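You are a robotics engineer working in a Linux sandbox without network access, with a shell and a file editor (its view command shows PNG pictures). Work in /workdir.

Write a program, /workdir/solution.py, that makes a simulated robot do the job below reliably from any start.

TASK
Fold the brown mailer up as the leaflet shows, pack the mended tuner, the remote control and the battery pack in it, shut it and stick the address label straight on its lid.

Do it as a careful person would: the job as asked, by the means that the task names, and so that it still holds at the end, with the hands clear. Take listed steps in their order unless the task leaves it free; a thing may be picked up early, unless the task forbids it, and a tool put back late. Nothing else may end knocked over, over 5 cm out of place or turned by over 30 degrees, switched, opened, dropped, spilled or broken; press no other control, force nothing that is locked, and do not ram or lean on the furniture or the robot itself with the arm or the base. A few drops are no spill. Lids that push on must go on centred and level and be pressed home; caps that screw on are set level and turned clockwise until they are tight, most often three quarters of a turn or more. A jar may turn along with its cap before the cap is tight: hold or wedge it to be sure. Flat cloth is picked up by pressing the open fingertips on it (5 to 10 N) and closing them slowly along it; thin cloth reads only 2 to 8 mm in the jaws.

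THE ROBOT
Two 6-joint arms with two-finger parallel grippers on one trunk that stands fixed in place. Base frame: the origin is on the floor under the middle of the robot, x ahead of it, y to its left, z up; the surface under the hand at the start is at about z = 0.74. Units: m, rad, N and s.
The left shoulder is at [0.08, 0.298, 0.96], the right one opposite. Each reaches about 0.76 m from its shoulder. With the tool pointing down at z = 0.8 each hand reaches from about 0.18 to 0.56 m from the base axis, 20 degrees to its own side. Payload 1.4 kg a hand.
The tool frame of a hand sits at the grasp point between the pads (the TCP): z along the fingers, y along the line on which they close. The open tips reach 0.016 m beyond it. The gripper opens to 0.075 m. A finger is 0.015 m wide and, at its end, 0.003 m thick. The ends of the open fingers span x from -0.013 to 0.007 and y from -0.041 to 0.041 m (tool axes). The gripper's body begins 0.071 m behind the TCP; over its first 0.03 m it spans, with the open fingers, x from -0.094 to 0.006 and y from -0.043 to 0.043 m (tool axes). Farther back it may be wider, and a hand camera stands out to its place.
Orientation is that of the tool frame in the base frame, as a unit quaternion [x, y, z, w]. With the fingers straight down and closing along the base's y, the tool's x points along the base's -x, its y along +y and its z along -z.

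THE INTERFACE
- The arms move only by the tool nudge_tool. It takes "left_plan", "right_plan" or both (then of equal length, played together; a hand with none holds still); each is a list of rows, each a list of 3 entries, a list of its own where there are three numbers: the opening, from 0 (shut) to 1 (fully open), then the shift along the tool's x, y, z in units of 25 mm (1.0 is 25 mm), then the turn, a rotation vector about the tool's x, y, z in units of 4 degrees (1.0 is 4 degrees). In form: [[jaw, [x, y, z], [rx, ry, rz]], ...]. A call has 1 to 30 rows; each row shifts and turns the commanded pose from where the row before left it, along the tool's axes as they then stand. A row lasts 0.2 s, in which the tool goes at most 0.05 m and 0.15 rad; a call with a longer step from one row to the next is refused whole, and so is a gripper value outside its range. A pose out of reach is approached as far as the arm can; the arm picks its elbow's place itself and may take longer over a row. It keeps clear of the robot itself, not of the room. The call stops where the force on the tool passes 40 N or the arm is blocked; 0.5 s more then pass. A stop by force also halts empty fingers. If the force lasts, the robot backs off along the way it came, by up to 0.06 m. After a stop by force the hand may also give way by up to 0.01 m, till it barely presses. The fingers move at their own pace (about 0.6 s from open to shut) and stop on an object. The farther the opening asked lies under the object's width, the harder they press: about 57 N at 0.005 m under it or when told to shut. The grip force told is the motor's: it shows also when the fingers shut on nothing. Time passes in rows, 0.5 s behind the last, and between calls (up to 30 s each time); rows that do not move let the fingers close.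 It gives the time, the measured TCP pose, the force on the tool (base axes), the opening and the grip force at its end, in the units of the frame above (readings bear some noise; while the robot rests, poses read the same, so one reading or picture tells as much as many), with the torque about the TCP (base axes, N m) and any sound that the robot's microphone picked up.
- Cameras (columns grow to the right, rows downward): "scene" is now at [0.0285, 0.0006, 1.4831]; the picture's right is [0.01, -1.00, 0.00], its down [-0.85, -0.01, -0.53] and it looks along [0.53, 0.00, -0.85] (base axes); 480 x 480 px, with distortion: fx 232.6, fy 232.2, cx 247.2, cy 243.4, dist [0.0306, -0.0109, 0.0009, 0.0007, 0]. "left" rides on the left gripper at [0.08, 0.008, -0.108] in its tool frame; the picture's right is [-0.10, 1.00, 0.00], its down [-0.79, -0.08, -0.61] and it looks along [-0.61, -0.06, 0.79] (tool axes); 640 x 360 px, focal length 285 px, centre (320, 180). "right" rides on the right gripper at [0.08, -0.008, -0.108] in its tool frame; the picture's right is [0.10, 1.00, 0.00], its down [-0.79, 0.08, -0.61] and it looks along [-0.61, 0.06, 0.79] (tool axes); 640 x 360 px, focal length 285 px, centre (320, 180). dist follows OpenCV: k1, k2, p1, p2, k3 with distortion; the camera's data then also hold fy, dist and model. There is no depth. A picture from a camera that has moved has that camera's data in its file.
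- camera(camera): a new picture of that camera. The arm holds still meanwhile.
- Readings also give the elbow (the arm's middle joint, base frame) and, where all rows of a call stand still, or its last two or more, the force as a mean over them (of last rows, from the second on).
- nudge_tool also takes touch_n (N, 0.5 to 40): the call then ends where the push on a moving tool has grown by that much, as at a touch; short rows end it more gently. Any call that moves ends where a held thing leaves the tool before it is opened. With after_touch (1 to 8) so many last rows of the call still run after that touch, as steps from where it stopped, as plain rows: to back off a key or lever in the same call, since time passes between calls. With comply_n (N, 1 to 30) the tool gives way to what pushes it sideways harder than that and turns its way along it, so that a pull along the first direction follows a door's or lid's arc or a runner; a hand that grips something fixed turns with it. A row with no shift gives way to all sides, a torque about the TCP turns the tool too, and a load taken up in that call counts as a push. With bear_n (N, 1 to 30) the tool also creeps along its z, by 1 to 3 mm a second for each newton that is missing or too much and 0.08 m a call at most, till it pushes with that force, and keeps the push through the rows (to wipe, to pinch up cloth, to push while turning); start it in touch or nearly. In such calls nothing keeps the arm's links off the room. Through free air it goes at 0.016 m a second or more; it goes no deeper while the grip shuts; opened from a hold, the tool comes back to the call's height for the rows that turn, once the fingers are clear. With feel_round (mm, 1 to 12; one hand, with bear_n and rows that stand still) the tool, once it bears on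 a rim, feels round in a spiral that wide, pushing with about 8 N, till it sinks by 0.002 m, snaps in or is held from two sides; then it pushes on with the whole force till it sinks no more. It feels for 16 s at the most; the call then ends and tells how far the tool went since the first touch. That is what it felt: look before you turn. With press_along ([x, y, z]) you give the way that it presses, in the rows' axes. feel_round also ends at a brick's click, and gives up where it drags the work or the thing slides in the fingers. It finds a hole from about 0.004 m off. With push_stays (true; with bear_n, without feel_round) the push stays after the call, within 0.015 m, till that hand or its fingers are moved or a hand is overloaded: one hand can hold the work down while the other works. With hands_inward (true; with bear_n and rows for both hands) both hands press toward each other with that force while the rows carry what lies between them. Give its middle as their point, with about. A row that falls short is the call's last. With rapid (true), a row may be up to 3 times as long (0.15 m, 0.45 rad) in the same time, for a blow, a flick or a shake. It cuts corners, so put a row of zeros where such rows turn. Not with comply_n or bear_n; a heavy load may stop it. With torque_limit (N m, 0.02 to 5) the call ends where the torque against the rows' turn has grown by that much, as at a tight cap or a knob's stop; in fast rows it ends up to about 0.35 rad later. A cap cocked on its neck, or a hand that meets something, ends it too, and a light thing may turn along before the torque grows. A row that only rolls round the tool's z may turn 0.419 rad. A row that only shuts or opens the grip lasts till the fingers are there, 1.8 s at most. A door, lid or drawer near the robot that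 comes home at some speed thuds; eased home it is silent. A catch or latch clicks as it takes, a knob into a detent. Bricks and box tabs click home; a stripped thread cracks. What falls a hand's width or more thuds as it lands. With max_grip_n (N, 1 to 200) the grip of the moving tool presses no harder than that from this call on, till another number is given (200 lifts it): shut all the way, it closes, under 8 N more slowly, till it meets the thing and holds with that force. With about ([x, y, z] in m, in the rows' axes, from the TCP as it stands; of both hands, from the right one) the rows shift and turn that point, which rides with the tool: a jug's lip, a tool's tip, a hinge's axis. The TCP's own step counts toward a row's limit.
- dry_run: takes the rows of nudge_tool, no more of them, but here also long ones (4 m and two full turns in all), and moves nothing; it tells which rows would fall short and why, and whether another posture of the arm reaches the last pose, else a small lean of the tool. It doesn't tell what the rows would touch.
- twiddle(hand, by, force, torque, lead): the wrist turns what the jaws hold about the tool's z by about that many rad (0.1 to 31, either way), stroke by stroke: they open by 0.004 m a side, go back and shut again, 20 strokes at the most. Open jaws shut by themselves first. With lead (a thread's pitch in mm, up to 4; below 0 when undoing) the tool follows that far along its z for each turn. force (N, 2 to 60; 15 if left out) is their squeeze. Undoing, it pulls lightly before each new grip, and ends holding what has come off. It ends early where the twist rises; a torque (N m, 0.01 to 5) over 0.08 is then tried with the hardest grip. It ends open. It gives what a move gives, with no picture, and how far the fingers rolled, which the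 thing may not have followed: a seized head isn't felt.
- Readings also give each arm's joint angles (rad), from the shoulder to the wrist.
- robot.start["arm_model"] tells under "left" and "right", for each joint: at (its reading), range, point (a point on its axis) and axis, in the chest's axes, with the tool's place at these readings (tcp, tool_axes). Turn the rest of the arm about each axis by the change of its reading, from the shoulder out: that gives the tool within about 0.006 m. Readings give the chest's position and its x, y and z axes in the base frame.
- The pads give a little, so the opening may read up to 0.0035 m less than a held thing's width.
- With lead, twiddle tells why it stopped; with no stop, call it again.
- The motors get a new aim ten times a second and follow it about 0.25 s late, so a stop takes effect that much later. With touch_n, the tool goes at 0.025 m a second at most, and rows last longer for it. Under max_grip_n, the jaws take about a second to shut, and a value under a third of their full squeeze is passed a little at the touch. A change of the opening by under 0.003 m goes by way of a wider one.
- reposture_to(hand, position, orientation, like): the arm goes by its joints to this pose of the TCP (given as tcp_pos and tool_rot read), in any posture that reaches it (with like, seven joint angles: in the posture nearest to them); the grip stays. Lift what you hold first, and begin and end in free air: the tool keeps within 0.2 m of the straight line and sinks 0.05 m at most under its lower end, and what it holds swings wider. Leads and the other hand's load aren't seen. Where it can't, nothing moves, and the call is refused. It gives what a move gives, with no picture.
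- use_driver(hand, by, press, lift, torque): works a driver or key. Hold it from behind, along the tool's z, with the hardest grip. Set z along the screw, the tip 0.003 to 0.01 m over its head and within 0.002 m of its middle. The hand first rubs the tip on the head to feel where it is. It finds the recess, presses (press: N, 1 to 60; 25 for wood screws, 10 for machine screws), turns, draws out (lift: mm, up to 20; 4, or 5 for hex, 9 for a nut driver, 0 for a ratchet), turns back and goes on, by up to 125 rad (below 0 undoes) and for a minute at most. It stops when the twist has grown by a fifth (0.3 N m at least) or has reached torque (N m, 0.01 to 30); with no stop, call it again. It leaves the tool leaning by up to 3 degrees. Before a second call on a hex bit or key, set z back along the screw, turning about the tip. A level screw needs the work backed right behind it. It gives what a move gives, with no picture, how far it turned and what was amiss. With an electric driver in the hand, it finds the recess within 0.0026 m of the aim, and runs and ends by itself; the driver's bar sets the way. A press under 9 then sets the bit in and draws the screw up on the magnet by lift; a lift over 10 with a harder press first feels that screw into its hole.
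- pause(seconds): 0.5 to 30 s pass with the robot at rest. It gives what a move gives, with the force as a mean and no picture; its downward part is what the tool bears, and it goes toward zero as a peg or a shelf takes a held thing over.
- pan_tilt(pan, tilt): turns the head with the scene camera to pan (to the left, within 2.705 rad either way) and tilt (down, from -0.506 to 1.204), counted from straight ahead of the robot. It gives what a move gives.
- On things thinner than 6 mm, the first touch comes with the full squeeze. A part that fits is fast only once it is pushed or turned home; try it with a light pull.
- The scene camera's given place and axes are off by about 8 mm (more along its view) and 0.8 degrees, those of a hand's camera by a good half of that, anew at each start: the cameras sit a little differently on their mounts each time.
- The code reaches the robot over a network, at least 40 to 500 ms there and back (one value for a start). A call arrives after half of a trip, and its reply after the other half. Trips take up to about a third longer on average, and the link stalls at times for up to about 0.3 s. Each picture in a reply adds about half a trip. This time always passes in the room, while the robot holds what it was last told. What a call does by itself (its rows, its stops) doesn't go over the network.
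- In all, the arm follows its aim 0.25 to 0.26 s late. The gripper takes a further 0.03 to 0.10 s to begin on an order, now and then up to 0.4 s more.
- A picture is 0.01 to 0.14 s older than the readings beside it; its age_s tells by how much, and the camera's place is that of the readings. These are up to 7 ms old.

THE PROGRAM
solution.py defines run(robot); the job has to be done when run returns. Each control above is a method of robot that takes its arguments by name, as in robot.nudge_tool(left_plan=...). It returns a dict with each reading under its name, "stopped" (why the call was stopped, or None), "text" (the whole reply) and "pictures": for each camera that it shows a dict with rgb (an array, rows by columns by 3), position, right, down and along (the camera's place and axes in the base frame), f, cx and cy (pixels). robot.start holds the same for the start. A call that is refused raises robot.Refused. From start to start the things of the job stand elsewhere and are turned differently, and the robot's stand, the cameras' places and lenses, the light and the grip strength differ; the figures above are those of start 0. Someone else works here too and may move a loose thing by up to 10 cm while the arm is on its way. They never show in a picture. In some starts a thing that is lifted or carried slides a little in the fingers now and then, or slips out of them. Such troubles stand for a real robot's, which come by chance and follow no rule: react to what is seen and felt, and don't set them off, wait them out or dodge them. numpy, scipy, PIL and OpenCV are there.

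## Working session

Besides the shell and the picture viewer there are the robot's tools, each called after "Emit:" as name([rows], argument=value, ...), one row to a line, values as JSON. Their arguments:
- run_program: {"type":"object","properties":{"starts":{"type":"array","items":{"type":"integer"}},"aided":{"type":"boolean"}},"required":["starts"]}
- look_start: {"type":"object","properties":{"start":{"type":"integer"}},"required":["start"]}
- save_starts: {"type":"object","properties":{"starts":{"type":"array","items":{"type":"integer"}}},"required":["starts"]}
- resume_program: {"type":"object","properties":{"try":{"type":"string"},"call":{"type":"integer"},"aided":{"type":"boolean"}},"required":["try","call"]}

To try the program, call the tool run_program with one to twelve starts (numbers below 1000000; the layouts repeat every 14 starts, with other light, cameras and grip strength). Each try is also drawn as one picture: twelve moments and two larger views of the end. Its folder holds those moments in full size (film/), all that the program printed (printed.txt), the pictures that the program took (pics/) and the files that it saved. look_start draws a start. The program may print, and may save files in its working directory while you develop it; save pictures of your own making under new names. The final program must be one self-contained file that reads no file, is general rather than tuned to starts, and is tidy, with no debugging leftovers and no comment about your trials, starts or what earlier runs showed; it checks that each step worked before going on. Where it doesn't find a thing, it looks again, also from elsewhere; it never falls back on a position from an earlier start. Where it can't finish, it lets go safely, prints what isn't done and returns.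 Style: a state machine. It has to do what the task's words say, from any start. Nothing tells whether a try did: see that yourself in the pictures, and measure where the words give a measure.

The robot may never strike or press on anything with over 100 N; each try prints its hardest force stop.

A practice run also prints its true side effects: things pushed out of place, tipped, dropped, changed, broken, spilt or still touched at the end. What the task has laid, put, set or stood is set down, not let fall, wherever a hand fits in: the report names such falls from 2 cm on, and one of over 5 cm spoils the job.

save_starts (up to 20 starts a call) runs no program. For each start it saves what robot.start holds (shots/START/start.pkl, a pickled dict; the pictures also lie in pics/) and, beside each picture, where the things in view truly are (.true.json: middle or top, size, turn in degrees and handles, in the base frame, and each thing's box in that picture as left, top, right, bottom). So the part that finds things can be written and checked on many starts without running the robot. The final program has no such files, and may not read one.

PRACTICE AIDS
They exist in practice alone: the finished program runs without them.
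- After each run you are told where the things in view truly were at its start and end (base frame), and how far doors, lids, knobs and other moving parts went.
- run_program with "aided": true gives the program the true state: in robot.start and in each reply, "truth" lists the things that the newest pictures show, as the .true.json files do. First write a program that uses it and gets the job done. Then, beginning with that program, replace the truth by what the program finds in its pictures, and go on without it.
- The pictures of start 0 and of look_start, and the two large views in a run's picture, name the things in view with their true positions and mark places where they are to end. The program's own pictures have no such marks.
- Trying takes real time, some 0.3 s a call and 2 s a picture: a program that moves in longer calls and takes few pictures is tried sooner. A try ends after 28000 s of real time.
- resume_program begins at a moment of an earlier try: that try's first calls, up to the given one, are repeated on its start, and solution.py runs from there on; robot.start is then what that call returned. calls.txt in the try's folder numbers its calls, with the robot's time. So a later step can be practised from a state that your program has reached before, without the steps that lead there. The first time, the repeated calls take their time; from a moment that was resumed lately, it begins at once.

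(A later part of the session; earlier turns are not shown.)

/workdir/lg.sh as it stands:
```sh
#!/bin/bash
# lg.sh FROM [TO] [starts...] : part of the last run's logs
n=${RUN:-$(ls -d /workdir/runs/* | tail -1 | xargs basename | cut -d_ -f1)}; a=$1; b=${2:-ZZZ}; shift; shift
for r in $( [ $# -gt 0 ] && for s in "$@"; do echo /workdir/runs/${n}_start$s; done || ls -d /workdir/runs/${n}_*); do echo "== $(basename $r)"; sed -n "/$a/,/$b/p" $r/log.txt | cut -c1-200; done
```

Emit:
run_program(starts=[0,5,6,9,12,10], aided=true)

```text
start 0: the program ran to its end; ended at 301 s after 216 calls; force stops 0; side effects: parcel right front ear is still touched; parcel right back ear is still touched; parcel left roll is still touched; parcel left inner is still touched; picture: runs/081_start0/film.png
truly, at the start (base frame, m): brown mailer middle [0.385, 0.107, 0.741], turned -63.0 degrees; mended tuner middle [0.776, 0.331, 0.749], turned -32.0 degrees; brown mailer inside top [0.389, 0.109, 0.743], turned -63.0 degrees; remote control middle [0.377, 0.381, 0.748], turned -113.0 degrees; battery pack middle [0.595, 0.393, 0.748], turned 91.0 degrees; address label middle [0.394, -0.341, 0.815], turned -92.0 degrees; brown mailer left wall top middle [0.304, 0.268, 0.741], turned to 0.0 degrees (shut 90.0, open 0.0); brown mailer left inner wall middle [0.286, 0.303, 0.741], turned to 0.0 degrees (shut 90.0, open 0.0); brown mailer left outer wall middle [0.322, 0.232, 0.741], turned to 0.0 degrees (shut 90.0, open 0.0); brown mailer front wall middle [0.296, 0.062, 0.741], turned to 0.0 degrees (shut 90.0, open 0.0); brown mailer left front ear middle [0.239, 0.177, 0.741], turned to -0.0 degrees (shut 90.0, open 0.0); brown mailer right front ear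 middle [0.355, -0.052, 0.741], turned to -0.0 degrees (shut 90.0, open 0.0); brown mailer left back ear middle [0.416, 0.267, 0.741], turned to 0.0 degrees (shut 90.0, open 0.0); brown mailer right outer wall middle [0.449, -0.018, 0.741], turned to -0.0 degrees (shut 90.0, open 0.0); brown mailer right wall top middle [0.467, -0.053, 0.741], turned to 0.0 degrees (shut 90.0, open 0.0); brown mailer back wall middle [0.475, 0.153, 0.741], turned to -0.0 degrees (shut 90.0, open 0.0)
truly, at the end (base frame, m): brown mailer middle [0.443, -0.012, 0.742], turned -91.0 degrees; mended tuner middle [0.776, 0.331, 0.749], turned -32.0 degrees; brown mailer inside top [0.447, -0.012, 0.743], turned -91.0 degrees; remote control middle [0.377, 0.381, 0.748], turned -113.0 degrees; battery pack middle [0.595, 0.393, 0.748], turned 91.0 degrees; address label middle [0.394, -0.341, 0.815], turned -92.0 degrees; brown mailer left wall top middle [0.445, 0.088, 0.818], turned to 31.6 degrees (shut 90.0, open 0.0); brown mailer left outer wall middle [0.445, 0.091, 0.778], turned to 90.5 degrees (shut 90.0, open 0.0); brown mailer right back ear middle [0.476, -0.112, 0.777], turned to 92.6 degrees (shut 90.0, open 0.0); brown mailer left front ear middle [0.41, 0.085, 0.776], turned to 96.5 degrees (shut 90.0, open 0.0); brown mailer right front ear middle [0.406, -0.11, 0.776], turned to 93.5 degrees (shut 90.0, open 0.0); brown mailer right outer wall middle [0.44, -0.152, 0.743], turned to 2.8 degrees (shut 90.0, open 0.0); brown mailer left inner wall middle [0.445, 0.063, 0.847], turned to 9.8 degrees (shut 90.0, open 0.0); brown mailer right wall top middle [0.439, -0.192, 0.745], turned to 0.1 degrees (shut 90.0, open 0.0); brown mailer back wall middle [0.507, -0.014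, 0.778], turned to 90.2 degrees (shut 90.0, open 0.0); brown mailer front wall middle [0.379, -0.011, 0.778], turned to 90.4 degrees (shut 90.0, open 0.0)
truly, parts that move: brown mailer left wall top turns from 90 (shut) to 0 (open) degrees: 0 at the start, -12.3 to 31.6 on the way, 31.6 at the end; brown mailer left inner wall turns from 90 (shut) to 0 (open) degrees: 0 at the start, -11.8 to 9.8 on the way, 9.8 at the end; brown mailer left outer wall turns from 90 (shut) to 0 (open) degrees: 0 at the start, -0.1 to 90.8 on the way, 90.5 at the end; brown mailer front wall turns from 90 (shut) to 0 (open) degrees: 0 at the start, 0 to 92.1 on the way, 90.4 at the end; brown mailer left front ear turns from 90 (shut) to 0 (open) degrees: -0 at the start, -0 to 171.5 on the way, 96.5 at the end; brown mailer right front ear turns from 90 (shut) to 0 (open) degrees: -0 at the start, -0 to 172 on the way, 93.5 at the end; brown mailer left back ear turns from 90 (shut) to 0 (open) degrees: 0 at the start, -4.2 to 172 on the way, 96.6 at the end; brown mailer right outer wall turns from 90 (shut) to 0 (open) degrees: -0 at the start, -0.2 to 15.7 on the way, 2.8 at the end

start 5: the program ran to its end; ended at 246 s after 170 calls; force stops 0; side effects: parcel right front ear is still touched; picture: runs/081_start5/film.png
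truly, at the start (base frame, m): brown mailer middle [0.38, 0.066, 0.742], turned -75.0 degrees; mended tuner middle [0.548, 0.339, 0.749], turned -13.0 degrees; brown mailer inside top [0.384, 0.067, 0.743], turned -75.0 degrees; remote control middle [0.345, 0.345, 0.748], turned -88.0 degrees; battery pack middle [0.688, 0.307, 0.748], turned -116.0 degrees; address label middle [0.344, -0.385, 0.815], turned -93.0 degrees; brown mailer left inner wall middle [0.323, 0.277, 0.742], turned to -0.0 degrees (shut 90.0, open 0.0); brown mailer left wall top middle [0.334, 0.239, 0.742], turned to -0.0 degrees (shut 90.0, open 0.0); brown mailer left outer wall middle [0.344, 0.201, 0.742], turned to 0.1 degrees (shut 90.0, open 0.0); brown mailer left back ear middle [0.443, 0.216, 0.742], turned to 0.0 degrees (shut 90.0, open 0.0); brown mailer right front ear middle [0.318, -0.085, 0.742], turned to 0.0 degrees (shut 90.0, open 0.0); brown mailer front wall middle [0.283, 0.039, 0.741], turned to 0.0 degrees (shut 90.0, open 0.0); brown mailer left front ear middle [0.251, 0.164, 0.741], turned to -0.0 degrees (shut 90.0, open 0.0); brown mailer right outer wall middle [0.417, -0.07, 0.742], turned to 0.0 degrees (shut 90.0, open 0.0); brown mailer left lid wing middle [0.542, 0.233, 0.741], turned to 0.0 degrees (shut 90.0, open 0.0); brown mailer right wall top middle [0.427, -0.108, 0.742], turned to -0.0 degrees (shut 90.0, open 0.0)
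truly, at the end (base frame, m): brown mailer middle [0.442, -0.03, 0.741], turned -90.0 degrees; mended tuner middle [0.548, 0.339, 0.749], turned -13.0 degrees; brown mailer inside top [0.446, -0.03, 0.743], turned -90.0 degrees; remote control middle [0.345, 0.345, 0.748], turned -88.0 degrees; battery pack middle [0.688, 0.307, 0.748], turned -116.0 degrees; address label middle [0.344, -0.385, 0.815], turned -93.0 degrees; brown mailer right front ear middle [0.409, -0.132, 0.776], turned to 85.6 degrees (shut 90.0, open 0.0); brown mailer right outer wall middle [0.443, -0.17, 0.742], turned to 0.2 degrees (shut 90.0, open 0.0); brown mailer right back ear middle [0.497, -0.145, 0.783], turned to 59.2 degrees (shut 90.0, open 0.0); brown mailer right wall top middle [0.443, -0.21, 0.742], turned to 0.1 degrees (shut 90.0, open 0.0); brown mailer left inner wall middle [0.442, 0.189, 0.743], turned to 1.0 degrees (shut 90.0, open 0.0); brown mailer right inner wall middle [0.443, -0.249, 0.742], turned to -0.0 degrees (shut 90.0, open 0.0); brown mailer left wall top middle [0.442, 0.15, 0.742], turned to 0.9 degrees (shut 90.0, open 0.0); brown mailer left front ear middle [0.38, 0.099, 0.777], turned to 1.1 degrees (shut 90.0, open 0.0); brown mailer front wall middle [0.38, -0.03, 0.778], turned to 92.1 degrees (shut 90.0, open 0.0); brown mailer left outer wall middle [0.442, 0.11, 0.742], turned to 0.1 degrees (shut 90.0, open 0.0)
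truly, parts that move: brown mailer left inner wall turns from 90 (shut) to 0 (open) degrees: -0 at the start, -0 to 1.1 on the way, 1 at the end; brown mailer left wall top turns from 90 (shut) to 0 (open) degrees: -0 at the start, -0 to 1.1 on the way, 0.9 at the end; brown mailer left outer wall turns from 90 (shut) to 0 (open) degrees: 0.1 at the start, -0.1 to 2 on the way, 0.1 at the end; brown mailer left back ear turns from 90 (shut) to 0 (open) degrees: 0 at the start, -4.2 to 0.1 on the way, -1.3 at the end; brown mailer right front ear turns from 90 (shut) to 0 (open) degrees: 0 at the start, 0 to 172 on the way, 85.6 at the end; brown mailer front wall turns from 90 (shut) to 0 (open) degrees: 0 at the start, 0 to 92.1 on the way, 92.1 at the end; brown mailer left front ear turns from 90 (shut) to 0 (open) degrees: -0 at the start, -0 to 1.4 on the way, 1.1 at the end; brown mailer right outer wall turns from 90 (shut) to 0 (open) degrees: 0 at the start, -0.1 to 2.2 on the way, 0.2 at the end

start 6: the program ran to its end; ended at 456 s after 294 calls; force stops 0; side effects: none; picture: runs/081_start6/film.png
truly, at the start (base frame, m): brown mailer middle [0.298, 0.047, 0.741], turned -74.0 degrees; mended tuner middle [0.492, 0.353, 0.749], turned -19.0 degrees; brown mailer inside top [0.302, 0.049, 0.743], turned -74.0 degrees; remote control middle [0.335, 0.376, 0.748], turned -68.0 degrees; battery pack middle [0.642, 0.268, 0.748], turned 142.0 degrees; address label middle [0.338, -0.325, 0.815], turned -104.0 degrees; brown mailer front wall middle [0.201, 0.02, 0.741], turned to 0.0 degrees (shut 90.0, open 0.0); brown mailer right front ear middle [0.238, -0.104, 0.741], turned to -0.0 degrees (shut 90.0, open 0.0);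 brown mailer right outer wall middle [0.336, -0.087, 0.741], turned to -0.0 degrees (shut 90.0, open 0.0); brown mailer back wall middle [0.395, 0.075, 0.741], turned to -0.0 degrees (shut 90.0, open 0.0); brown mailer right wall top middle [0.347, -0.125, 0.741], turned to 0.0 degrees (shut 90.0, open 0.0); brown mailer left inner wall middle [0.237, 0.258, 0.741], turned to 0.0 degrees (shut 90.0, open 0.0); brown mailer left wall top middle [0.248, 0.22, 0.741], turned to 0.0 degrees (shut 90.0, open 0.0); brown mailer left back ear middle [0.358, 0.199, 0.741], turned to 0.0 degrees (shut 90.0, open 0.0); brown mailer right back ear middle [0.429, -0.049, 0.741], turned to 0.0 degrees (shut 90.0, open 0.0); brown mailer left front ear middle [0.167, 0.144, 0.741], turned to -0.0 degrees (shut 90.0, open 0.0)
truly, at the end (base frame, m): brown mailer middle [0.444, 0.109, 0.741], turned -97.0 degrees; mended tuner middle [0.492, 0.353, 0.749], turned -19.0 degrees; brown mailer inside top [0.448, 0.108, 0.743], turned -97.0 degrees; remote control middle [0.335, 0.376, 0.748], turned -68.0 degrees; battery pack middle [0.642, 0.268, 0.748], turned 142.0 degrees; brown mailer right wall top middle [0.432, 0.009, 0.814], turned to 91.3 degrees (shut 90.0, open 0.0); brown mailer left wall top middle [0.457, 0.208, 0.815], turned to 90.0 degrees (shut 90.0, open 0.0); brown mailer right inner wall middle [0.432, 0.013, 0.778], turned to 88.2 degrees (shut 90.0, open 0.0); brown mailer right outer wall middle [0.431, 0.006, 0.778], turned to 89.6 degrees (shut 90.0, open 0.0); brown mailer right front ear middle [0.394, 0.014, 0.779], turned to 89.5 degrees (shut 90.0, open 0.0); brown mailer left front ear middle [0.42, 0.213, 0.779], turned to 89.5 degrees (shut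 90.0, open 0.0); brown mailer left lid wing middle [0.499, 0.192, 0.879], turned to 95.2 degrees (shut 90.0, open 0.0); brown mailer left outer wall middle [0.457, 0.211, 0.778], turned to 89.6 degrees (shut 90.0, open 0.0); brown mailer left inner wall middle [0.456, 0.204, 0.779], turned to 89.4 degrees (shut 90.0, open 0.0); brown mailer right lid wing middle [0.5, -0.019, 0.877], turned to 1.0 degrees (shut 90.0, open 0.0); brown mailer left back ear middle [0.493, 0.204, 0.778], turned to 89.6 degrees (shut 90.0, open 0.0)
truly, parts that move: brown mailer front wall turns from 90 (shut) to 0 (open) degrees: 0 at the start, 0 to 92.7 on the way, 86.1 at the end; brown mailer right front ear turns from 90 (shut) to 0 (open) degrees: -0 at the start, -0 to 172 on the way, 89.5 at the end; brown mailer right outer wall turns from 90 (shut) to 0 (open) degrees: -0 at the start, -0.5 to 90.4 on the way, 89.6 at the end; brown mailer back wall turns from 90 (shut) to 0 (open) degrees: -0 at the start, -0 to 89.6 on the way, 88.3 at the end; brown mailer right wall top turns from 90 (shut) to 0 (open) degrees: 0 at the start, 0 to 98 on the way, 91.3 at the end; brown mailer left inner wall turns from 90 (shut) to 0 (open) degrees: 0 at the start, -11.4 to 104.7 on the way, 89.4 at the end; brown mailer left wall top turns from 90 (shut) to 0 (open) degrees: 0 at the start, -13.2 to 90 on the way, 90 at the end; brown mailer left back ear turns from 90 (shut) to 0 (open) degrees: 0 at the start, -3.8 to 172 on the way, 89.6 at the end

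start 9: the program ran to its end; ended at 411 s after 286 calls; force stops 0; side effects: none; picture: runs/081_start9/film.png
truly, at the start (base frame, m): brown mailer middle [0.355, 0.123, 0.741], turned -97.0 degrees; mended tuner middle [0.639, 0.32, 0.749], turned -2.0 degrees; brown mailer inside top [0.359, 0.123, 0.743], turned -97.0 degrees; remote control middle [0.324, 0.42, 0.748], turned -74.0 degrees; battery pack middle [0.601, 0.416, 0.748], turned -97.0 degrees; address label middle [0.317, -0.223, 0.815], turned -112.0 degrees; brown mailer right front ear middle [0.24, 0.008, 0.741], turned to -0.0 degrees (shut 90.0, open 0.0); brown mailer right outer wall middle [0.337, -0.016, 0.741], turned to 0.0 degrees (shut 90.0, open 0.0); brown mailer left inner wall middle [0.383, 0.341, 0.741], turned to 0.0 degrees (shut 90.0, open 0.0); brown mailer right wall top middle [0.332, -0.055, 0.741], turned to 0.0 degrees (shut 90.0, open 0.0); brown mailer left wall top middle [0.378, 0.302, 0.741], turned to 0.0 degrees (shut 90.0, open 0.0); brown mailer right inner wall middle [0.327, -0.094, 0.741], turned to 0.0 degrees (shut 90.0, open 0.0); brown mailer left front ear middle [0.273, 0.264, 0.741], turned to -0.0 degrees (shut 90.0, open 0.0); brown mailer left outer wall middle [0.373, 0.262, 0.741], turned to -0.0 degrees (shut 90.0, open 0.0); brown mailer front wall middle [0.255, 0.136, 0.741], turned to 0.0 degrees (shut 90.0, open 0.0); brown mailer right back ear middle [0.437, -0.017, 0.741], turned to 0.0 degrees (shut 90.0, open 0.0)
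truly, at the end (base frame, m): brown mailer middle [0.454, 0.176, 0.741], turned -104.0 degrees; mended tuner middle [0.639, 0.32, 0.749], turned -2.0 degrees; brown mailer inside top [0.458, 0.175, 0.743], turned -104.0 degrees; remote control middle [0.324, 0.42, 0.748], turned -74.0 degrees; battery pack middle [0.601, 0.416, 0.748], turned -97.0 degrees; brown mailer right wall top middle [0.429, 0.079, 0.814], turned to 91.1 degrees (shut 90.0, open 0.0); brown mailer left wall top middle [0.48, 0.273, 0.815], turned to 90.2 degrees (shut 90.0, open 0.0); brown mailer right outer wall middle [0.429, 0.075, 0.778], turned to 89.6 degrees (shut 90.0, open 0.0); brown mailer right inner wall middle [0.43, 0.082, 0.778], turned to 88.3 degrees (shut 90.0, open 0.0); brown mailer left front ear middle [0.442, 0.282, 0.779], turned to 89.5 degrees (shut 90.0, open 0.0); brown mailer right front ear middle [0.392, 0.088, 0.779], turned to 89.5 degrees (shut 90.0, open 0.0); brown mailer right lid wing middle [0.493, 0.042, 0.877], turned to 0.9 degrees (shut 90.0, open 0.0); brown mailer left inner wall middle [0.479, 0.269, 0.779], turned to 89.3 degrees (shut 90.0, open 0.0); brown mailer left outer wall middle [0.48, 0.276, 0.778], turned to 89.6 degrees (shut 90.0, open 0.0); brown mailer left lid wing middle [0.52, 0.255, 0.88], turned to 87.8 degrees (shut 90.0, open 0.0); brown mailer front wall middle [0.389, 0.192, 0.778], turned to 84.7 degrees (shut 90.0, open 0.0)
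truly, parts that move: brown mailer right front ear turns from 90 (shut) to 0 (open) degrees: -0 at the start, -0 to 172 on the way, 89.5 at the end; brown mailer right outer wall turns from 90 (shut) to 0 (open) degrees: 0 at the start, -0.2 to 90.3 on the way, 89.6 at the end; brown mailer left inner wall turns from 90 (shut) to 0 (open) degrees: 0 at the start, -12.2 to 113.3 on the way, 89.3 at the end; brown mailer right wall top turns from 90 (shut) to 0 (open) degrees: 0 at the start, 0 to 92.5 on the way, 91.1 at the end; brown mailer left wall top turns from 90 (shut) to 0 (open) degrees: 0 at the start, -28.2 to 92 on the way, 90.2 at the end; brown mailer right inner wall turns from 90 (shut) to 0 (open) degrees: 0 at the start, -0.1 to 111.3 on the way, 88.3 at the end; brown mailer left front ear turns from 90 (shut) to 0 (open) degrees: -0 at the start, -0 to 172 on the way, 89.5 at the end; brown mailer left outer wall turns from 90 (shut) to 0 (open) degrees: -0 at the start, -0.1 to 90.4 on the way, 89.6 at the end

start 12: the program ran to its end; ended at 252 s after 170 calls; force stops 0; side effects: parcel right front ear is still touched; picture: runs/081_start12/film.png
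truly, at the start (base frame, m): brown mailer middle [0.362, -0.005, 0.741], turned -93.0 degrees; mended tuner middle [0.496, 0.295, 0.749], turned -1.0 degrees; brown mailer inside top [0.366, -0.006, 0.743], turned -93.0 degrees; remote control middle [0.332, 0.303, 0.748], turned -89.0 degrees; battery pack middle [0.663, 0.245, 0.748], turned -66.0 degrees; address label middle [0.358, -0.433, 0.815], turned -68.0 degrees; brown mailer left inner wall middle [0.374, 0.213, 0.741], turned to 0.0 degrees (shut 90.0, open 0.0); brown mailer left wall top middle [0.372, 0.174, 0.741], turned to 0.0 degrees (shut 90.0, open 0.0); brown mailer right outer wall middle [0.354, -0.145, 0.741], turned to 0.0 degrees (shut 90.0, open 0.0); brown mailer right front ear middle [0.256, -0.129, 0.741], turned to -0.0 degrees (shut 90.0, open 0.0); brown mailer left outer wall middle [0.37, 0.134, 0.741], turned to 0.0 degrees (shut 90.0, open 0.0); brown mailer right wall top middle [0.352, -0.185, 0.741], turned to 0.0 degrees (shut 90.0, open 0.0); brown mailer front wall middle [0.262, 0.0, 0.741], turned to 0.0 degrees (shut 90.0, open 0.0); brown mailer left front ear middle [0.27, 0.129, 0.741], turned to -0.0 degrees (shut 90.0, open 0.0); brown mailer right inner wall middle [0.35, -0.224, 0.741], turned to 0.0 degrees (shut 90.0, open 0.0); brown mailer right back ear middle [0.454, -0.14, 0.741], turned to 0.0 degrees (shut 90.0, open 0.0)
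truly, at the end (base frame, m): brown mailer middle [0.44, -0.039, 0.741], turned -88.0 degrees; mended tuner middle [0.496, 0.295, 0.749], turned -1.0 degrees; brown mailer inside top [0.444, -0.039, 0.743], turned -88.0 degrees; remote control middle [0.332, 0.303, 0.748], turned -89.0 degrees; battery pack middle [0.663, 0.245, 0.748], turned -66.0 degrees; address label middle [0.358, -0.433, 0.815], turned -68.0 degrees; brown mailer right front ear middle [0.41, -0.142, 0.776], turned to 84.4 degrees (shut 90.0, open 0.0); brown mailer right outer wall middle [0.445, -0.179, 0.741], turned to 0.0 degrees (shut 90.0, open 0.0); brown mailer right back ear middle [0.498, -0.151, 0.784], turned to 60.7 degrees (shut 90.0, open 0.0); brown mailer right wall top middle [0.446, -0.218, 0.742], turned to 0.1 degrees (shut 90.0, open 0.0); brown mailer right inner wall middle [0.448, -0.258, 0.742], turned to 0.0 degrees (shut 90.0, open 0.0); brown mailer left inner wall middle [0.433, 0.18, 0.743], turned to 1.0 degrees (shut 90.0, open 0.0); brown mailer left wall top middle [0.434, 0.141, 0.742], turned to 0.9 degrees (shut 90.0, open 0.0); brown mailer left front ear middle [0.374, 0.088, 0.777], turned to 1.1 degrees (shut 90.0, open 0.0); brown mailer front wall middle [0.378, -0.041, 0.778], turned to 92.1 degrees (shut 90.0, open 0.0); brown mailer back wall middle [0.518, -0.036, 0.776], turned to 68.0 degrees (shut 90.0, open 0.0)
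truly, parts that move: brown mailer left inner wall turns from 90 (shut) to 0 (open) degrees: 0 at the start, 0 to 1 on the way, 1 at the end; brown mailer left wall top turns from 90 (shut) to 0 (open) degrees: 0 at the start, 0 to 1.1 on the way, 0.9 at the end; brown mailer right outer wall turns from 90 (shut) to 0 (open) degrees: 0 at the start, -0.2 to 1.9 on the way, 0 at the end; brown mailer right front ear turns from 90 (shut) to 0 (open) degrees: -0 at the start, -0 to 172 on the way, 84.4 at the end; brown mailer left outer wall turns from 90 (shut) to 0 (open) degrees: 0 at the start, 0 to 2 on the way, 0 at the end; brown mailer right wall top turns from 90 (shut) to 0 (open) degrees: 0 at the start, 0 to 0.2 on the way, 0.1 at the end; brown mailer front wall turns from 90 (shut) to 0 (open) degrees: 0 at the start, 0 to 92.1 on the way, 92.1 at the end; brown mailer left front ear turns from 90 (shut) to 0 (open) degrees: -0 at the start, -0 to 1.4 on the way, 1.1 at the end

start 10: the program ran to its end; ended at 375 s after 210 calls; force stops 0; side effects: parcel right front ear is still touched; parcel left inner is still touched; picture: runs/081_start10/film.png
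truly, at the start (base frame, m): brown mailer middle [0.368, 0.023, 0.741], turned -72.0 degrees; mended tuner middle [0.511, 0.296, 0.749], turned -34.0 degrees; brown mailer inside top [0.372, 0.024, 0.743], turned -72.0 degrees; remote control middle [0.314, 0.327, 0.748], turned 59.0 degrees; battery pack middle [0.631, 0.276, 0.748], turned -116.0 degrees; address label middle [0.297, -0.359, 0.815], turned -102.0 degrees; brown mailer right front ear middle [0.314, -0.13, 0.741], turned to -0.0 degrees (shut 90.0, open 0.0); brown mailer front wall middle [0.273, -0.008, 0.741], turned to 0.0 degrees (shut 90.0, open 0.0); folded grey t-shirt middle [0.409, 0.561, 0.769], turned -89.0 degrees; brown mailer right outer wall middle [0.412, -0.11, 0.741], turned to -0.0 degrees (shut 90.0, open 0.0); brown mailer right wall top middle [0.424, -0.148, 0.741], turned to 0.0 degrees (shut 90.0, open 0.0); folded grey t-shirt middle [0.426, 0.566, 0.749], turned -91.0 degrees; brown mailer left front ear middle [0.234, 0.115, 0.741], turned to -0.0 degrees (shut 90.0, open 0.0); brown mailer right inner wall middle [0.436, -0.186, 0.741], turned to 0.0 degrees (shut 90.0, open 0.0); brown mailer right back ear middle [0.503, -0.069, 0.741], turned to 0.0 degrees (shut 90.0, open 0.0); brown mailer back wall middle [0.464, 0.054, 0.741], turned to -0.0 degrees (shut 90.0, open 0.0)
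truly, at the end (base frame, m): brown mailer middle [0.432, -0.009, 0.741], turned -82.0 degrees; mended tuner middle [0.511, 0.296, 0.749], turned -34.0 degrees; brown mailer inside top [0.436, -0.009, 0.743], turned -82.0 degrees; remote control middle [0.314, 0.327, 0.748], turned 59.0 degrees; battery pack middle [0.631, 0.276, 0.748], turned -116.0 degrees; address label middle [0.297, -0.359, 0.815], turned -102.0 degrees; brown mailer left inner wall middle [0.424, 0.052, 0.82], turned to 46.7 degrees (shut 90.0, open 0.0); brown mailer right front ear middle [0.412, -0.114, 0.776], turned to 86.8 degrees (shut 90.0, open 0.0); brown mailer left wall top middle [0.419, 0.09, 0.817], turned to 41.3 degrees (shut 90.0, open 0.0); brown mailer right outer wall middle [0.45, -0.148, 0.743], turned to 2.8 degrees (shut 90.0, open 0.0); brown mailer right back ear middle [0.509, -0.115, 0.784], turned to 58.6 degrees (shut 90.0, open 0.0); brown mailer left outer wall middle [0.418, 0.093, 0.778], turned to 90.5 degrees (shut 90.0, open 0.0); brown mailer left front ear middle [0.385, 0.084, 0.776], turned to 93.3 degrees (shut 90.0, open 0.0); brown mailer right wall top middle [0.456, -0.188, 0.745], turned to 0.1 degrees (shut 90.0, open 0.0); brown mailer front wall middle [0.37, -0.018, 0.778], turned to 92.1 degrees (shut 90.0, open 0.0); brown mailer right inner wall middle [0.461, -0.226, 0.747], turned to 0.0 degrees (shut 90.0, open 0.0)
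truly, parts that move: brown mailer right front ear turns from 90 (shut) to 0 (open) degrees: -0 at the start, -0.1 to 172 on the way, 86.8 at the end; brown mailer front wall turns from 90 (shut) to 0 (open) degrees: 0 at the start, 0 to 92.1 on the way, 92.1 at the end; brown mailer right outer wall turns from 90 (shut) to 0 (open) degrees: -0 at the start, -0.1 to 16.2 on the way, 2.8 at the end; brown mailer right wall top turns from 90 (shut) to 0 (open) degrees: 0 at the start, 0 to 0.1 on the way, 0.1 at the end; brown mailer left front ear turns from 90 (shut) to 0 (open) degrees: -0 at the start, -0 to 172 on the way, 93.3 at the end; brown mailer right inner wall turns from 90 (shut) to 0 (open) degrees: 0 at the start, 0 to 0 on the way, 0 at the end; brown mailer right back ear turns from 90 (shut) to 0 (open) degrees: 0 at the start, -4.3 to 114.4 on the way, 58.6 at the end; brown mailer back wall turns from 90 (shut) to 0 (open) degrees: -0 at the start, -0 to 93.8 on the way, 49.9 at the end
```

```bash
cd /workdir && bash lg.sh "## hold_right_ears" "## roll_left" 5 12 10 0; bash lg.sh "roll_side" "ZZ" 0;  bash lg.sh "raise_side" "## change" 6 9
```

```text
== 081_start5
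## hold_right_ears call 123 t 194
#124 fold_ear+7: (443,-32)y0  | re(-4,1,0)F(2,-2,-2)
#128 fold_ear+9: (443,-32)y0  | re(1,1,-1)F(-2,-1,2)
#129 fold_ear+10: (442,-32)y0 rfe=172 | re(5,-7,-6)F(2,-2,3)
#130 fold_ear+11: (442,-32)y0 F=92 rfe=92 | re(-3,1,1)F(4,0,-2)
#134 fold_ear+7: (442,-32)y0  | re(0,-1,-2)F(-5,1,3)
#138 fold_ear+9: (442,-32)y0 rbe=7 | re(-1,-3,-2)F(5,-2,-2)
#139 fold_ear+10: (442,-32)y0 B=73 rbe=117 | re(0,-1,-1)F(1,-2,2)
#140 fold_ear+11: (442,-32)y0 B=63 rbe=59 | re(-1,1,-2)F(-5,2,1)
#144 hold_right_ears+5: (442,-32)y0  | re(-2,-2,-3)F(-3,-2,0)
#148 hold_right_ears+7: (442,-32)y0  | re(-3,-1,-4)F(-3,-1,1)
#149 hold_right_ears+8: (442,-32)y0 rfe=87 | re(-1,-1,-2)F(-3,-2,1)w7.8
#150 hold_right_ears+9: (442,-32)y0  | re(-7,-3,-5)F(1,-3,16)w8.1
#151 hold_right_ears+10: (442,-32)y0  | le(1,0,-2)F(1,0,-2)
#152 hold_right_ears+11: (442,-32)y0  | le(-2,1,-2)F(-1,0,-2)
## square_back_wall call 152 t 230
#153 square_back_wall+7: (442,-32)y0  | le(-1,1,-4)F(-5,-2,0)
#157 square_back_wall+10: (442,-32)y0  | le(-2,1,-3)F(-8,-1,0)
#158 square_back_wall+11: (442,-32)y0 B=90 lw=11 | le(0,5,-9)F(5,1,-3)w5.8
#162 square_back_wall+18: (443,-30)y0 rfe=85 | re(-6,-3,-5)F(-1,-1,16)w2.0
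#163 square_back_wall+20: (443,-30)y0 B=79 | le(-1,2,-5)F(-2,1,1) re(-6,-3,-5)F(-1,-1,16)w2.0
#164 square_back_wall+21: (442,-30)y0 B=68 | le(-4,1,-2)F(-4,0,1)
## FAILED the ears do not hold the walls up
== 081_start12
## hold_right_ears call 123 t 197
#124 fold_ear+7: (443,-42)y1  | re(-2,1,1)F(2,-1,-4)
#128 fold_ear+9: (443,-42)y1  | re(2,-1,0)F(-2,-2,3)
#129 fold_ear+10: (443,-43)y1 rfe=172 | re(2,-5,-5)F(4,-2,3)
#130 fold_ear+11: (443,-43)y1 rfe=92 | re(-4,2,0)F(3,0,-2)
#134 fold_ear+7: (443,-43)y1  | re(0,2,-2)F(-5,1,2)
#138 fold_ear+9: (443,-43)y1 rbe=6 | re(1,-1,-1)F(7,-2,-3)
#139 fold_ear+10: (443,-43)y1 B=68 rbe=120 | re(2,-2,-2)F(1,-3,2)
#140 fold_ear+11: (443,-43)y1 B=62 rbe=61 | re(-3,3,-1)F(-4,2,2)
#144 hold_right_ears+5: (443,-43)y1  | re(-1,0,-1)F(-4,-3,0)
#148 hold_right_ears+7: (443,-43)y1  | re(-3,1,-3)F(-3,0,1)
#149 hold_right_ears+8: (443,-43)y1 rfe=87 | re(2,0,1)F(-1,-1,2)w7.9
#150 hold_right_ears+9: (443,-43)y1  | re(-6,-3,-2)F(1,0,14)w8.1
#151 hold_right_ears+10: (440,-41)y2 rfe=86 | le(1,1,-2)F(-1,0,-2)
#152 hold_right_ears+11: (440,-41)y2  | le(-1,1,-2)F(-1,0,-2)
## square_back_wall call 152 t 235
#153 square_back_wall+7: (440,-41)y2  | le(-1,-1,-7)F(-6,-1,1)
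#157 square_back_wall+10: (440,-41)y2  | le(-1,0,-6)F(-6,0,0)
#158 square_back_wall+11: (440,-40)y2 B=90 lw=8 | le(1,3,-8)F(5,0,-3)w5.3
#162 square_back_wall+18: (441,-39)y2 B=91 rfe=84 | re(-5,-2,-2)F(1,-1,14)w2.0
#163 square_back_wall+20: (441,-39)y2 B=80 lw=11 | le(-3,-1,-4)F(-5,0,1) re(-5,-5,-3)F(0,-1,14)w1.8
#164 square_back_wall+21: (440,-39)y2 B=68 | le(-3,1,-2)F(-4,1,0)
## FAILED the ears do not hold the walls up
== 081_start10
## hold_right_ears call 120 t 234
#121 fold_ear+7: (441,-4)y2  | re(-2,0,0)F(2,0,-2)
#125 fold_ear+9: (441,-4)y2  | re(1,0,-2)F(-3,0,2)
#126 fold_ear+10: (441,-4)y1 rfe=172 | re(3,-4,-4)F(3,-2,3)
#127 fold_ear+11: (441,-4)y1 rfe=93 | re(-1,1,-1)F(4,1,-3)
#131 fold_ear+7: (441,-4)y1  | re(0,2,-5)F(-3,1,1)
#135 fold_ear+9: (441,-4)y1 rbe=4 | re(1,0,-3)F(6,0,-3)
#136 fold_ear+10: (441,-4)y1 rbe=114 | re(1,-2,-2)F(1,-3,2)
#137 fold_ear+11: (441,-4)y1 B=63 rbe=59 | re(-3,2,-3)F(-4,1,3)
#141 hold_right_ears+5: (441,-4)y1  | re(-3,0,-3)F(-1,-2,0)
#145 hold_right_ears+7: (441,-4)y1  | re(-2,1,-4)F(-4,-1,0)
#146 hold_right_ears+8: (441,-4)y1 rfe=88 | re(2,0,-2)F(-3,-4,2)w6.3
#147 hold_right_ears+9: (441,-4)y1  | re(-6,-3,-4)F(1,-2,16)w6.6
#148 hold_right_ears+10: (441,-4)y1  | le(4,0,1)F(1,-1,-2)
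#149 hold_right_ears+11: (441,-4)y1  | le(-1,1,1)F(1,-2,-3)
## square_back_wall call 149 t 282
#150 square_back_wall+7: (441,-4)y1  | le(-1,3,-3)F(-6,-2,1)
#154 square_back_wall+10: (442,-4)y1 Lid=0 | le(-1,1,-6)F(-6,-1,1)
#155 square_back_wall+11: (442,-4)y1 B=90 lw=10 | le(1,4,-7)F(5,1,-2)w5.6
#159 square_back_wall+18: (442,-3)y1 rfe=86 | re(-5,-3,-3)F(0,-1,17)w2.0
#160 square_back_wall+20: (442,-3)y1 B=79 lw=8 | le(3,1,-3)F(-5,0,1) re(-6,-2,-3)F(-6,-4,16)w2.0
#161 square_back_wall+21: (442,-3)y1 B=70 | le(-2,1,-3)F(-4,0,0)
   (no truth for back )
## roll_left_side call 164 t 302
== 081_start0
## hold_right_ears call 125 t 197
#126 fold_ear+7: (436,11)y0  | re(-3,1,1)F(2,-1,-3)
#130 fold_ear+9: (436,11)y0  | re(0,1,-1)F(-3,-1,1)
#131 fold_ear+10: (436,11)y0 rfe=172 | re(-1,-4,-6)F(2,-1,2)
#132 fold_ear+11: (436,11)y-1 rfe=91 | re(-3,0,0)F(4,0,-3)
#136 fold_ear+7: (436,11)y-1  | re(0,1,-3)F(-6,1,3)
#140 fold_ear+9: (436,11)y-1 rbe=3 | re(-1,1,-1)F(5,-1,-4)
#141 fold_ear+10: (436,11)y0 B=67 rbe=128 | re(0,-2,-1)F(1,-1,2)
#142 fold_ear+11: (436,11)y0 B=61 rbe=66 | re(-3,1,-1)F(-4,1,2)
#146 hold_right_ears+5: (436,11)y0  | re(-2,3,-1)F(-4,-3,-1)
#150 hold_right_ears+7: (436,11)y0  | re(0,0,-2)F(-4,-1,0)
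#151 hold_right_ears+8: (436,11)y0 rfe=88 rbe=89 | re(-1,-1,-2)F(-3,-3,2)w6.4
#152 hold_right_ears+9: (436,11)y0 rbe=85 | re(-8,-6,-3)F(-1,-3,13)w6.7
#153 hold_right_ears+10: (432,14)y2 rbe=83 | le(3,1,0)F(0,0,-2)
#154 hold_right_ears+11: (432,14)y2  | le(1,0,0)F(0,-1,-2)
## square_back_wall call 154 t 234
#155 square_back_wall+7: (432,14)y2  | le(1,1,-3)F(-5,-2,1)
#159 square_back_wall+10: (432,14)y2  | le(0,-1,-4)F(-6,-2,1)
#160 square_back_wall+11: (431,14)y2 B=90 rbe=84 lw=12 | le(3,4,-6)F(4,1,-2)w5.3
#164 square_back_wall+18: (434,14)y0 rfe=89 rbe=89 lw=14 | re(-6,-2,-3)F(-1,-3,14)w2.2
#165 square_back_wall+20: (432,15)y1 t1 lw=10 | le(1,0,-3)F(-5,-2,1) re(-6,-5,-4)F(1,-1,15)w2.2
#166 square_back_wall+21: (432,15)y2 t1  | le(-1,-1,-1)F(-4,1,1)
## roll_left_side call 169 t 248
== 081_start0
#203 roll_side+15: (427,5)y4 lo=53 | le(3,3,-3)F(2,-2,-4)
#207 roll_side+17: (439,-10)y0 lfe=93 lbe=94 lo=90 lt=-2 li=-12 lw=70 | le(26,37,-8)F(-3,17,5)
#211 roll_side+20: (444,-15)y-2 lfe=109 lbe=109 lt=26 li=1 lw=151 | le(19,45,34)F(-6,13,23)
#212 roll_side+21: (444,-14)y-2 lfe=97 lbe=97 lt=31 li=5 | le(21,24,19)F(3,2,10)w10.9
#213 roll_side+22: (443,-12)y-1 li=10 | le(17,20,15)F(1,4,6)
## FAILED the inner wall did not come down against the ears
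== 081_start6
#192 raise_side+8: (435,34)y5  | le(1,4,6)F(-4,-1,-1)
#196 raise_side+10: (435,30)y5 t15 ro=15 | re(-6,-1,-2)F(3,2,6)w2.0
#197 raise_side+11: (435,30)y5 t15  | le(1,3,1)F(1,1,2)
#198 raise_side+12: (432,24)y7 rfe=92 rbe=92 lo=37 lt=2 li=1 ro=2 | le(9,6,6)F(1,5,4) re(-3,-8,0)F(-6,-6,15)w2.2
#202 raise_side+16: (432,24)y7 lo=79 lt=-13 li=-11 | le(1,8,3)F(1,7,-3)
#203 raise_side+17: (433,24)y7 lo=51 lt=-1 li=-1 | le(8,4,0)F(-1,0,2)
#204 roll_side+15: (433,25)y7 lo=53 lt=1 li=0 | le(4,3,3)F(2,-1,-4)
#208 roll_side+17: (442,16)y4 lo=90 lt=43 li=12 lw=170 | le(14,8,6)F(1,3,2)
#212 roll_side+20: (442,17)y4 lt=72 li=49 lw=161 | le(6,2,4)F(-3,4,3)
#213 roll_side+21: (442,17)y4 lt=70 li=104 lw=147 | le(6,-1,13)F(-1,0,6)w12.5
#214 roll_side+22: (442,17)y4 lfe=90 lt=76 lw=144 | le(5,1,12)F(-1,0,3)w9.0
#215 latch_side+2: (442,17)y4 lt=77 | le(4,2,11)F(0,0,2)w10.8
   !! heard: click, click
#219 latch_side+4: (442,17)y4 lt=83 li=97 | le(-3,1,-3)F(2,-3,-3)w10.9
#220 latch_side+5: (442,17)y4 lt=85 li=95 | le(-6,-2,5)F(-5,-1,18)w10.7
#221 latch_side+7: (442,17)y4  | le(-6,-2,5)F(-5,0,17)w9.1
#222 latch_side+8: (442,17)y4  | le(-7,-2,4)F(-4,-1,21)w9.0
#223 latch_side+9: (442,17)y4 lt=89 li=90 | le(-7,-3,4)F(-4,-2,21)w12.7
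## change_sides call 223 t 361
#258 raise_side+8: (433,109)y0  | re(-1,-2,-1)F(-5,0,0)
#262 raise_side+10: (425,119)y0 t14 F=86 lw=129 | le(-8,6,-5)F(3,0,-2)w8.5
#263 raise_side+11: (425,119)y0 t14  | re(-3,-4,-4)F(1,-1,2)
#264 raise_side+12: (426,123)y-1 ro=31 rt=6 ri=5 | le(-7,13,-6)F(-7,5,14)w8.8 re(4,-5,1)F(3,-3,1)
#268 raise_side+16: (426,123)y-1 ro=85 rt=0 ri=0 | re(2,0,1)F(-1,-3,-2)
#269 raise_side+17: (426,123)y-1 ro=45 lw=133 | re(-3,-4,-8)F(1,1,2)
#270 roll_side+15: (427,122)y-1 ro=52 | re(-1,-2,-1)F(2,1,-2)
#274 roll_side+17: (427,122)y-1 ro=90 rt=67 ri=12 | re(0,-5,-7)F(-1,-1,-1)
#278 roll_side+20: (427,122)y-1 rfe=90 rt=98 ri=29 | re(1,0,-3)F(-4,-4,2)
#279 roll_side+21: (427,122)y-1 rt=71 ri=103 | re(0,1,9)F(2,3,5)w13.5
#280 roll_side+22: (427,122)y0 rt=69 ri=111 | re(0,0,9)F(1,1,5)w8.8
#281 latch_side+2: (427,122)y0 ri=108 | re(1,1,8)F(2,2,3)w12.0
#285 latch_side+4: (432,121)y2 lw=132 | re(-6,-1,6)F(-1,2,4)w12.1
#286 latch_side+5: (432,121)y2  | re(-10,1,8)F(-3,0,19)w11.7
   !! heard: click, click
#287 latch_side+7: (432,121)y2 rt=84 ri=96 | re(-10,-1,6)F(-5,-2,21)w8.8
#288 latch_side+8: (432,121)y2  | re(-10,-2,5)F(-6,-1,23)w8.7
#289 latch_side+9: (432,121)y2 rt=88 ri=91 | re(-10,0,5)F(-4,1,22)w12.6
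#290 leave_walls+1: (442,110)y-6 t1 li=89 rt=91 ri=88 | le(0,3,1)F(2,-1,-3) re(-4,-5,-5)F(3,3,-2)
#291 leave_walls+2: (444,109)y-7 lw=95 | le(3,3,5)F(-1,1,-2) re(0,0,-3)F(0,0,-2)
## pack call 294 t 455
== 081_start9
#180 raise_side+8: (434,134)y11  | le(0,-1,11)F(-4,-2,0)
#184 raise_side+10: (439,127)y8 t15 ro=16 | re(-2,-3,-4)F(6,3,5)w2.1
#185 raise_side+11: (440,127)y8 t16  | le(-1,-1,6)F(0,2,2)
#186 raise_side+12: (432,121)y13 rfe=92 rbe=92 lo=40 lt=2 li=1 ro=3 | le(4,0,12)F(1,3,3) re(-2,-8,-3)F(-5,-5,12)w2.3
#190 raise_side+16: (432,121)y13 lo=84 lt=-28 li=-12 lw=8 | le(2,3,10)F(0,8,-3)
#191 raise_side+17: (432,121)y13 lo=57 lt=-11 li=-1 | le(3,-2,5)F(-1,-1,2)
#192 roll_side+15: (432,122)y13 lt=-7 li=1 | le(3,1,6)F(-1,0,-3)
#196 roll_side+17: (453,101)y8 lo=90 lt=22 li=11 lw=157 | le(12,5,16)F(1,3,1)
#200 roll_side+20: (453,104)y8 lt=70 li=46 | le(-2,2,7)F(-4,3,3)
   !! stopped in row 8 (left hand): the held thing left the tool; the commanded pose is now the measured one
#202 roll_side+21: (452,105)y8 lfe=90 lt=69 li=110 lw=141 | le(-2,4,14)F(-2,1,5)w11.5
#203 roll_side+22: (452,105)y8 lt=67 li=113 lw=140 | le(-2,3,14)F(-5,3,9)w9.2
#204 latch_side+2: (452,106)y8 lw=141 | le(-1,4,13)F(-1,2,5)w10.3
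#208 latch_side+4: (450,109)y8 li=112 | le(-9,1,-6)F(2,-1,-2)w10.7
#209 latch_side+5: (450,109)y8 F=91 lt=69 li=110 | le(-16,3,3)F(-6,1,25)w11.1
   !! heard: click, click
#210 latch_side+7: (450,109)y8 lt=81 li=99 | le(-15,3,3)F(-6,0,24)w9.5
#211 latch_side+8: (450,109)y8  | le(-17,4,1)F(-4,0,27)w9.5
#212 latch_side+9: (450,109)y8 lt=92 li=87 | le(-16,3,0)F(-4,-1,28)w13.4
## change_sides call 212 t 321
#247 raise_side+8: (436,170)y0 Lid=-7 | re(0,-1,-4)F(0,1,-2)
#251 raise_side+10: (435,174)y0 t15  | le(-9,0,-6)F(-3,-1,4)w8.6
#252 raise_side+11: (436,174)y0 t14  | re(-4,1,-5)F(0,1,3)
#253 raise_side+12: (431,179)y-2 rbe=86 ro=37 rt=2 ri=2 | le(-12,10,-7)F(-7,6,15)w8.8 re(8,-4,8)F(-2,-7,5)
#257 raise_side+16: (432,179)y-2 rbe=90 ro=90 rt=0 ri=0 | re(1,5,4)F(-1,-4,2)
#258 raise_side+17: (432,179)y-2 rbe=87 ro=46 | re(-6,-2,-11)F(1,1,2)
#259 roll_side+15: (433,178)y-2 ro=52 | re(-3,-1,-5)F(1,2,-3)
#263 roll_side+17: (433,178)y-2 rbe=90 ro=90 rt=75 ri=12 | re(-6,-5,-12)F(-1,-2,-1)
#267 roll_side+20: (433,178)y-2 rfe=90 rt=92 ri=37 | re(-6,0,-8)F(-1,-2,3)
   !! stopped in row 8 (right hand): the held thing left the tool; the commanded pose is now the measured one
#269 roll_side+21: (434,178)y-1 rt=69 ri=109 | re(-4,0,6)F(0,2,2)w11.5
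#270 roll_side+22: (435,178)y-1 ri=111 | re(-3,-1,6)F(0,1,4)w9.2
#271 latch_side+2: (435,178)y-1 ri=110 | re(-4,0,6)F(-2,-3,4)w11.3
   !! stopped in row 2 (right hand): the held thing left the tool; the commanded pose is now the measured one
#276 latch_side+4: (439,177)y1 lw=128 | re(-13,-2,9)F(-2,2,5)w11.5
   !! stopped in row 9 (right hand): the held thing left the tool; the commanded pose is now the measured one
#278 latch_side+5: (440,178)y1  | re(-13,1,3)F(-1,3,19)w10.9
   !! heard: click, click
#279 latch_side+7: (440,177)y1 rt=80 ri=100 | re(-13,0,1)F(-2,2,18)w9.2
#280 latch_side+8: (440,177)y1  | re(-14,0,1)F(-1,2,21)w9.2
#281 latch_side+9: (440,177)y1 rt=91 ri=88 | re(-14,2,0)F(0,2,20)w13.2
#282 leave_walls+1: (449,165)y-6 t1 lw=102 | le(-6,-3,-5)F(-1,0,-2) re(-3,-3,-9)F(4,4,-4)
#283 leave_walls+2: (454,176)y-14 lw=88 | le(-3,0,-2)F(0,-1,-3) re(0,1,-2)F(1,0,-2)
## pack call 286 t 410
```

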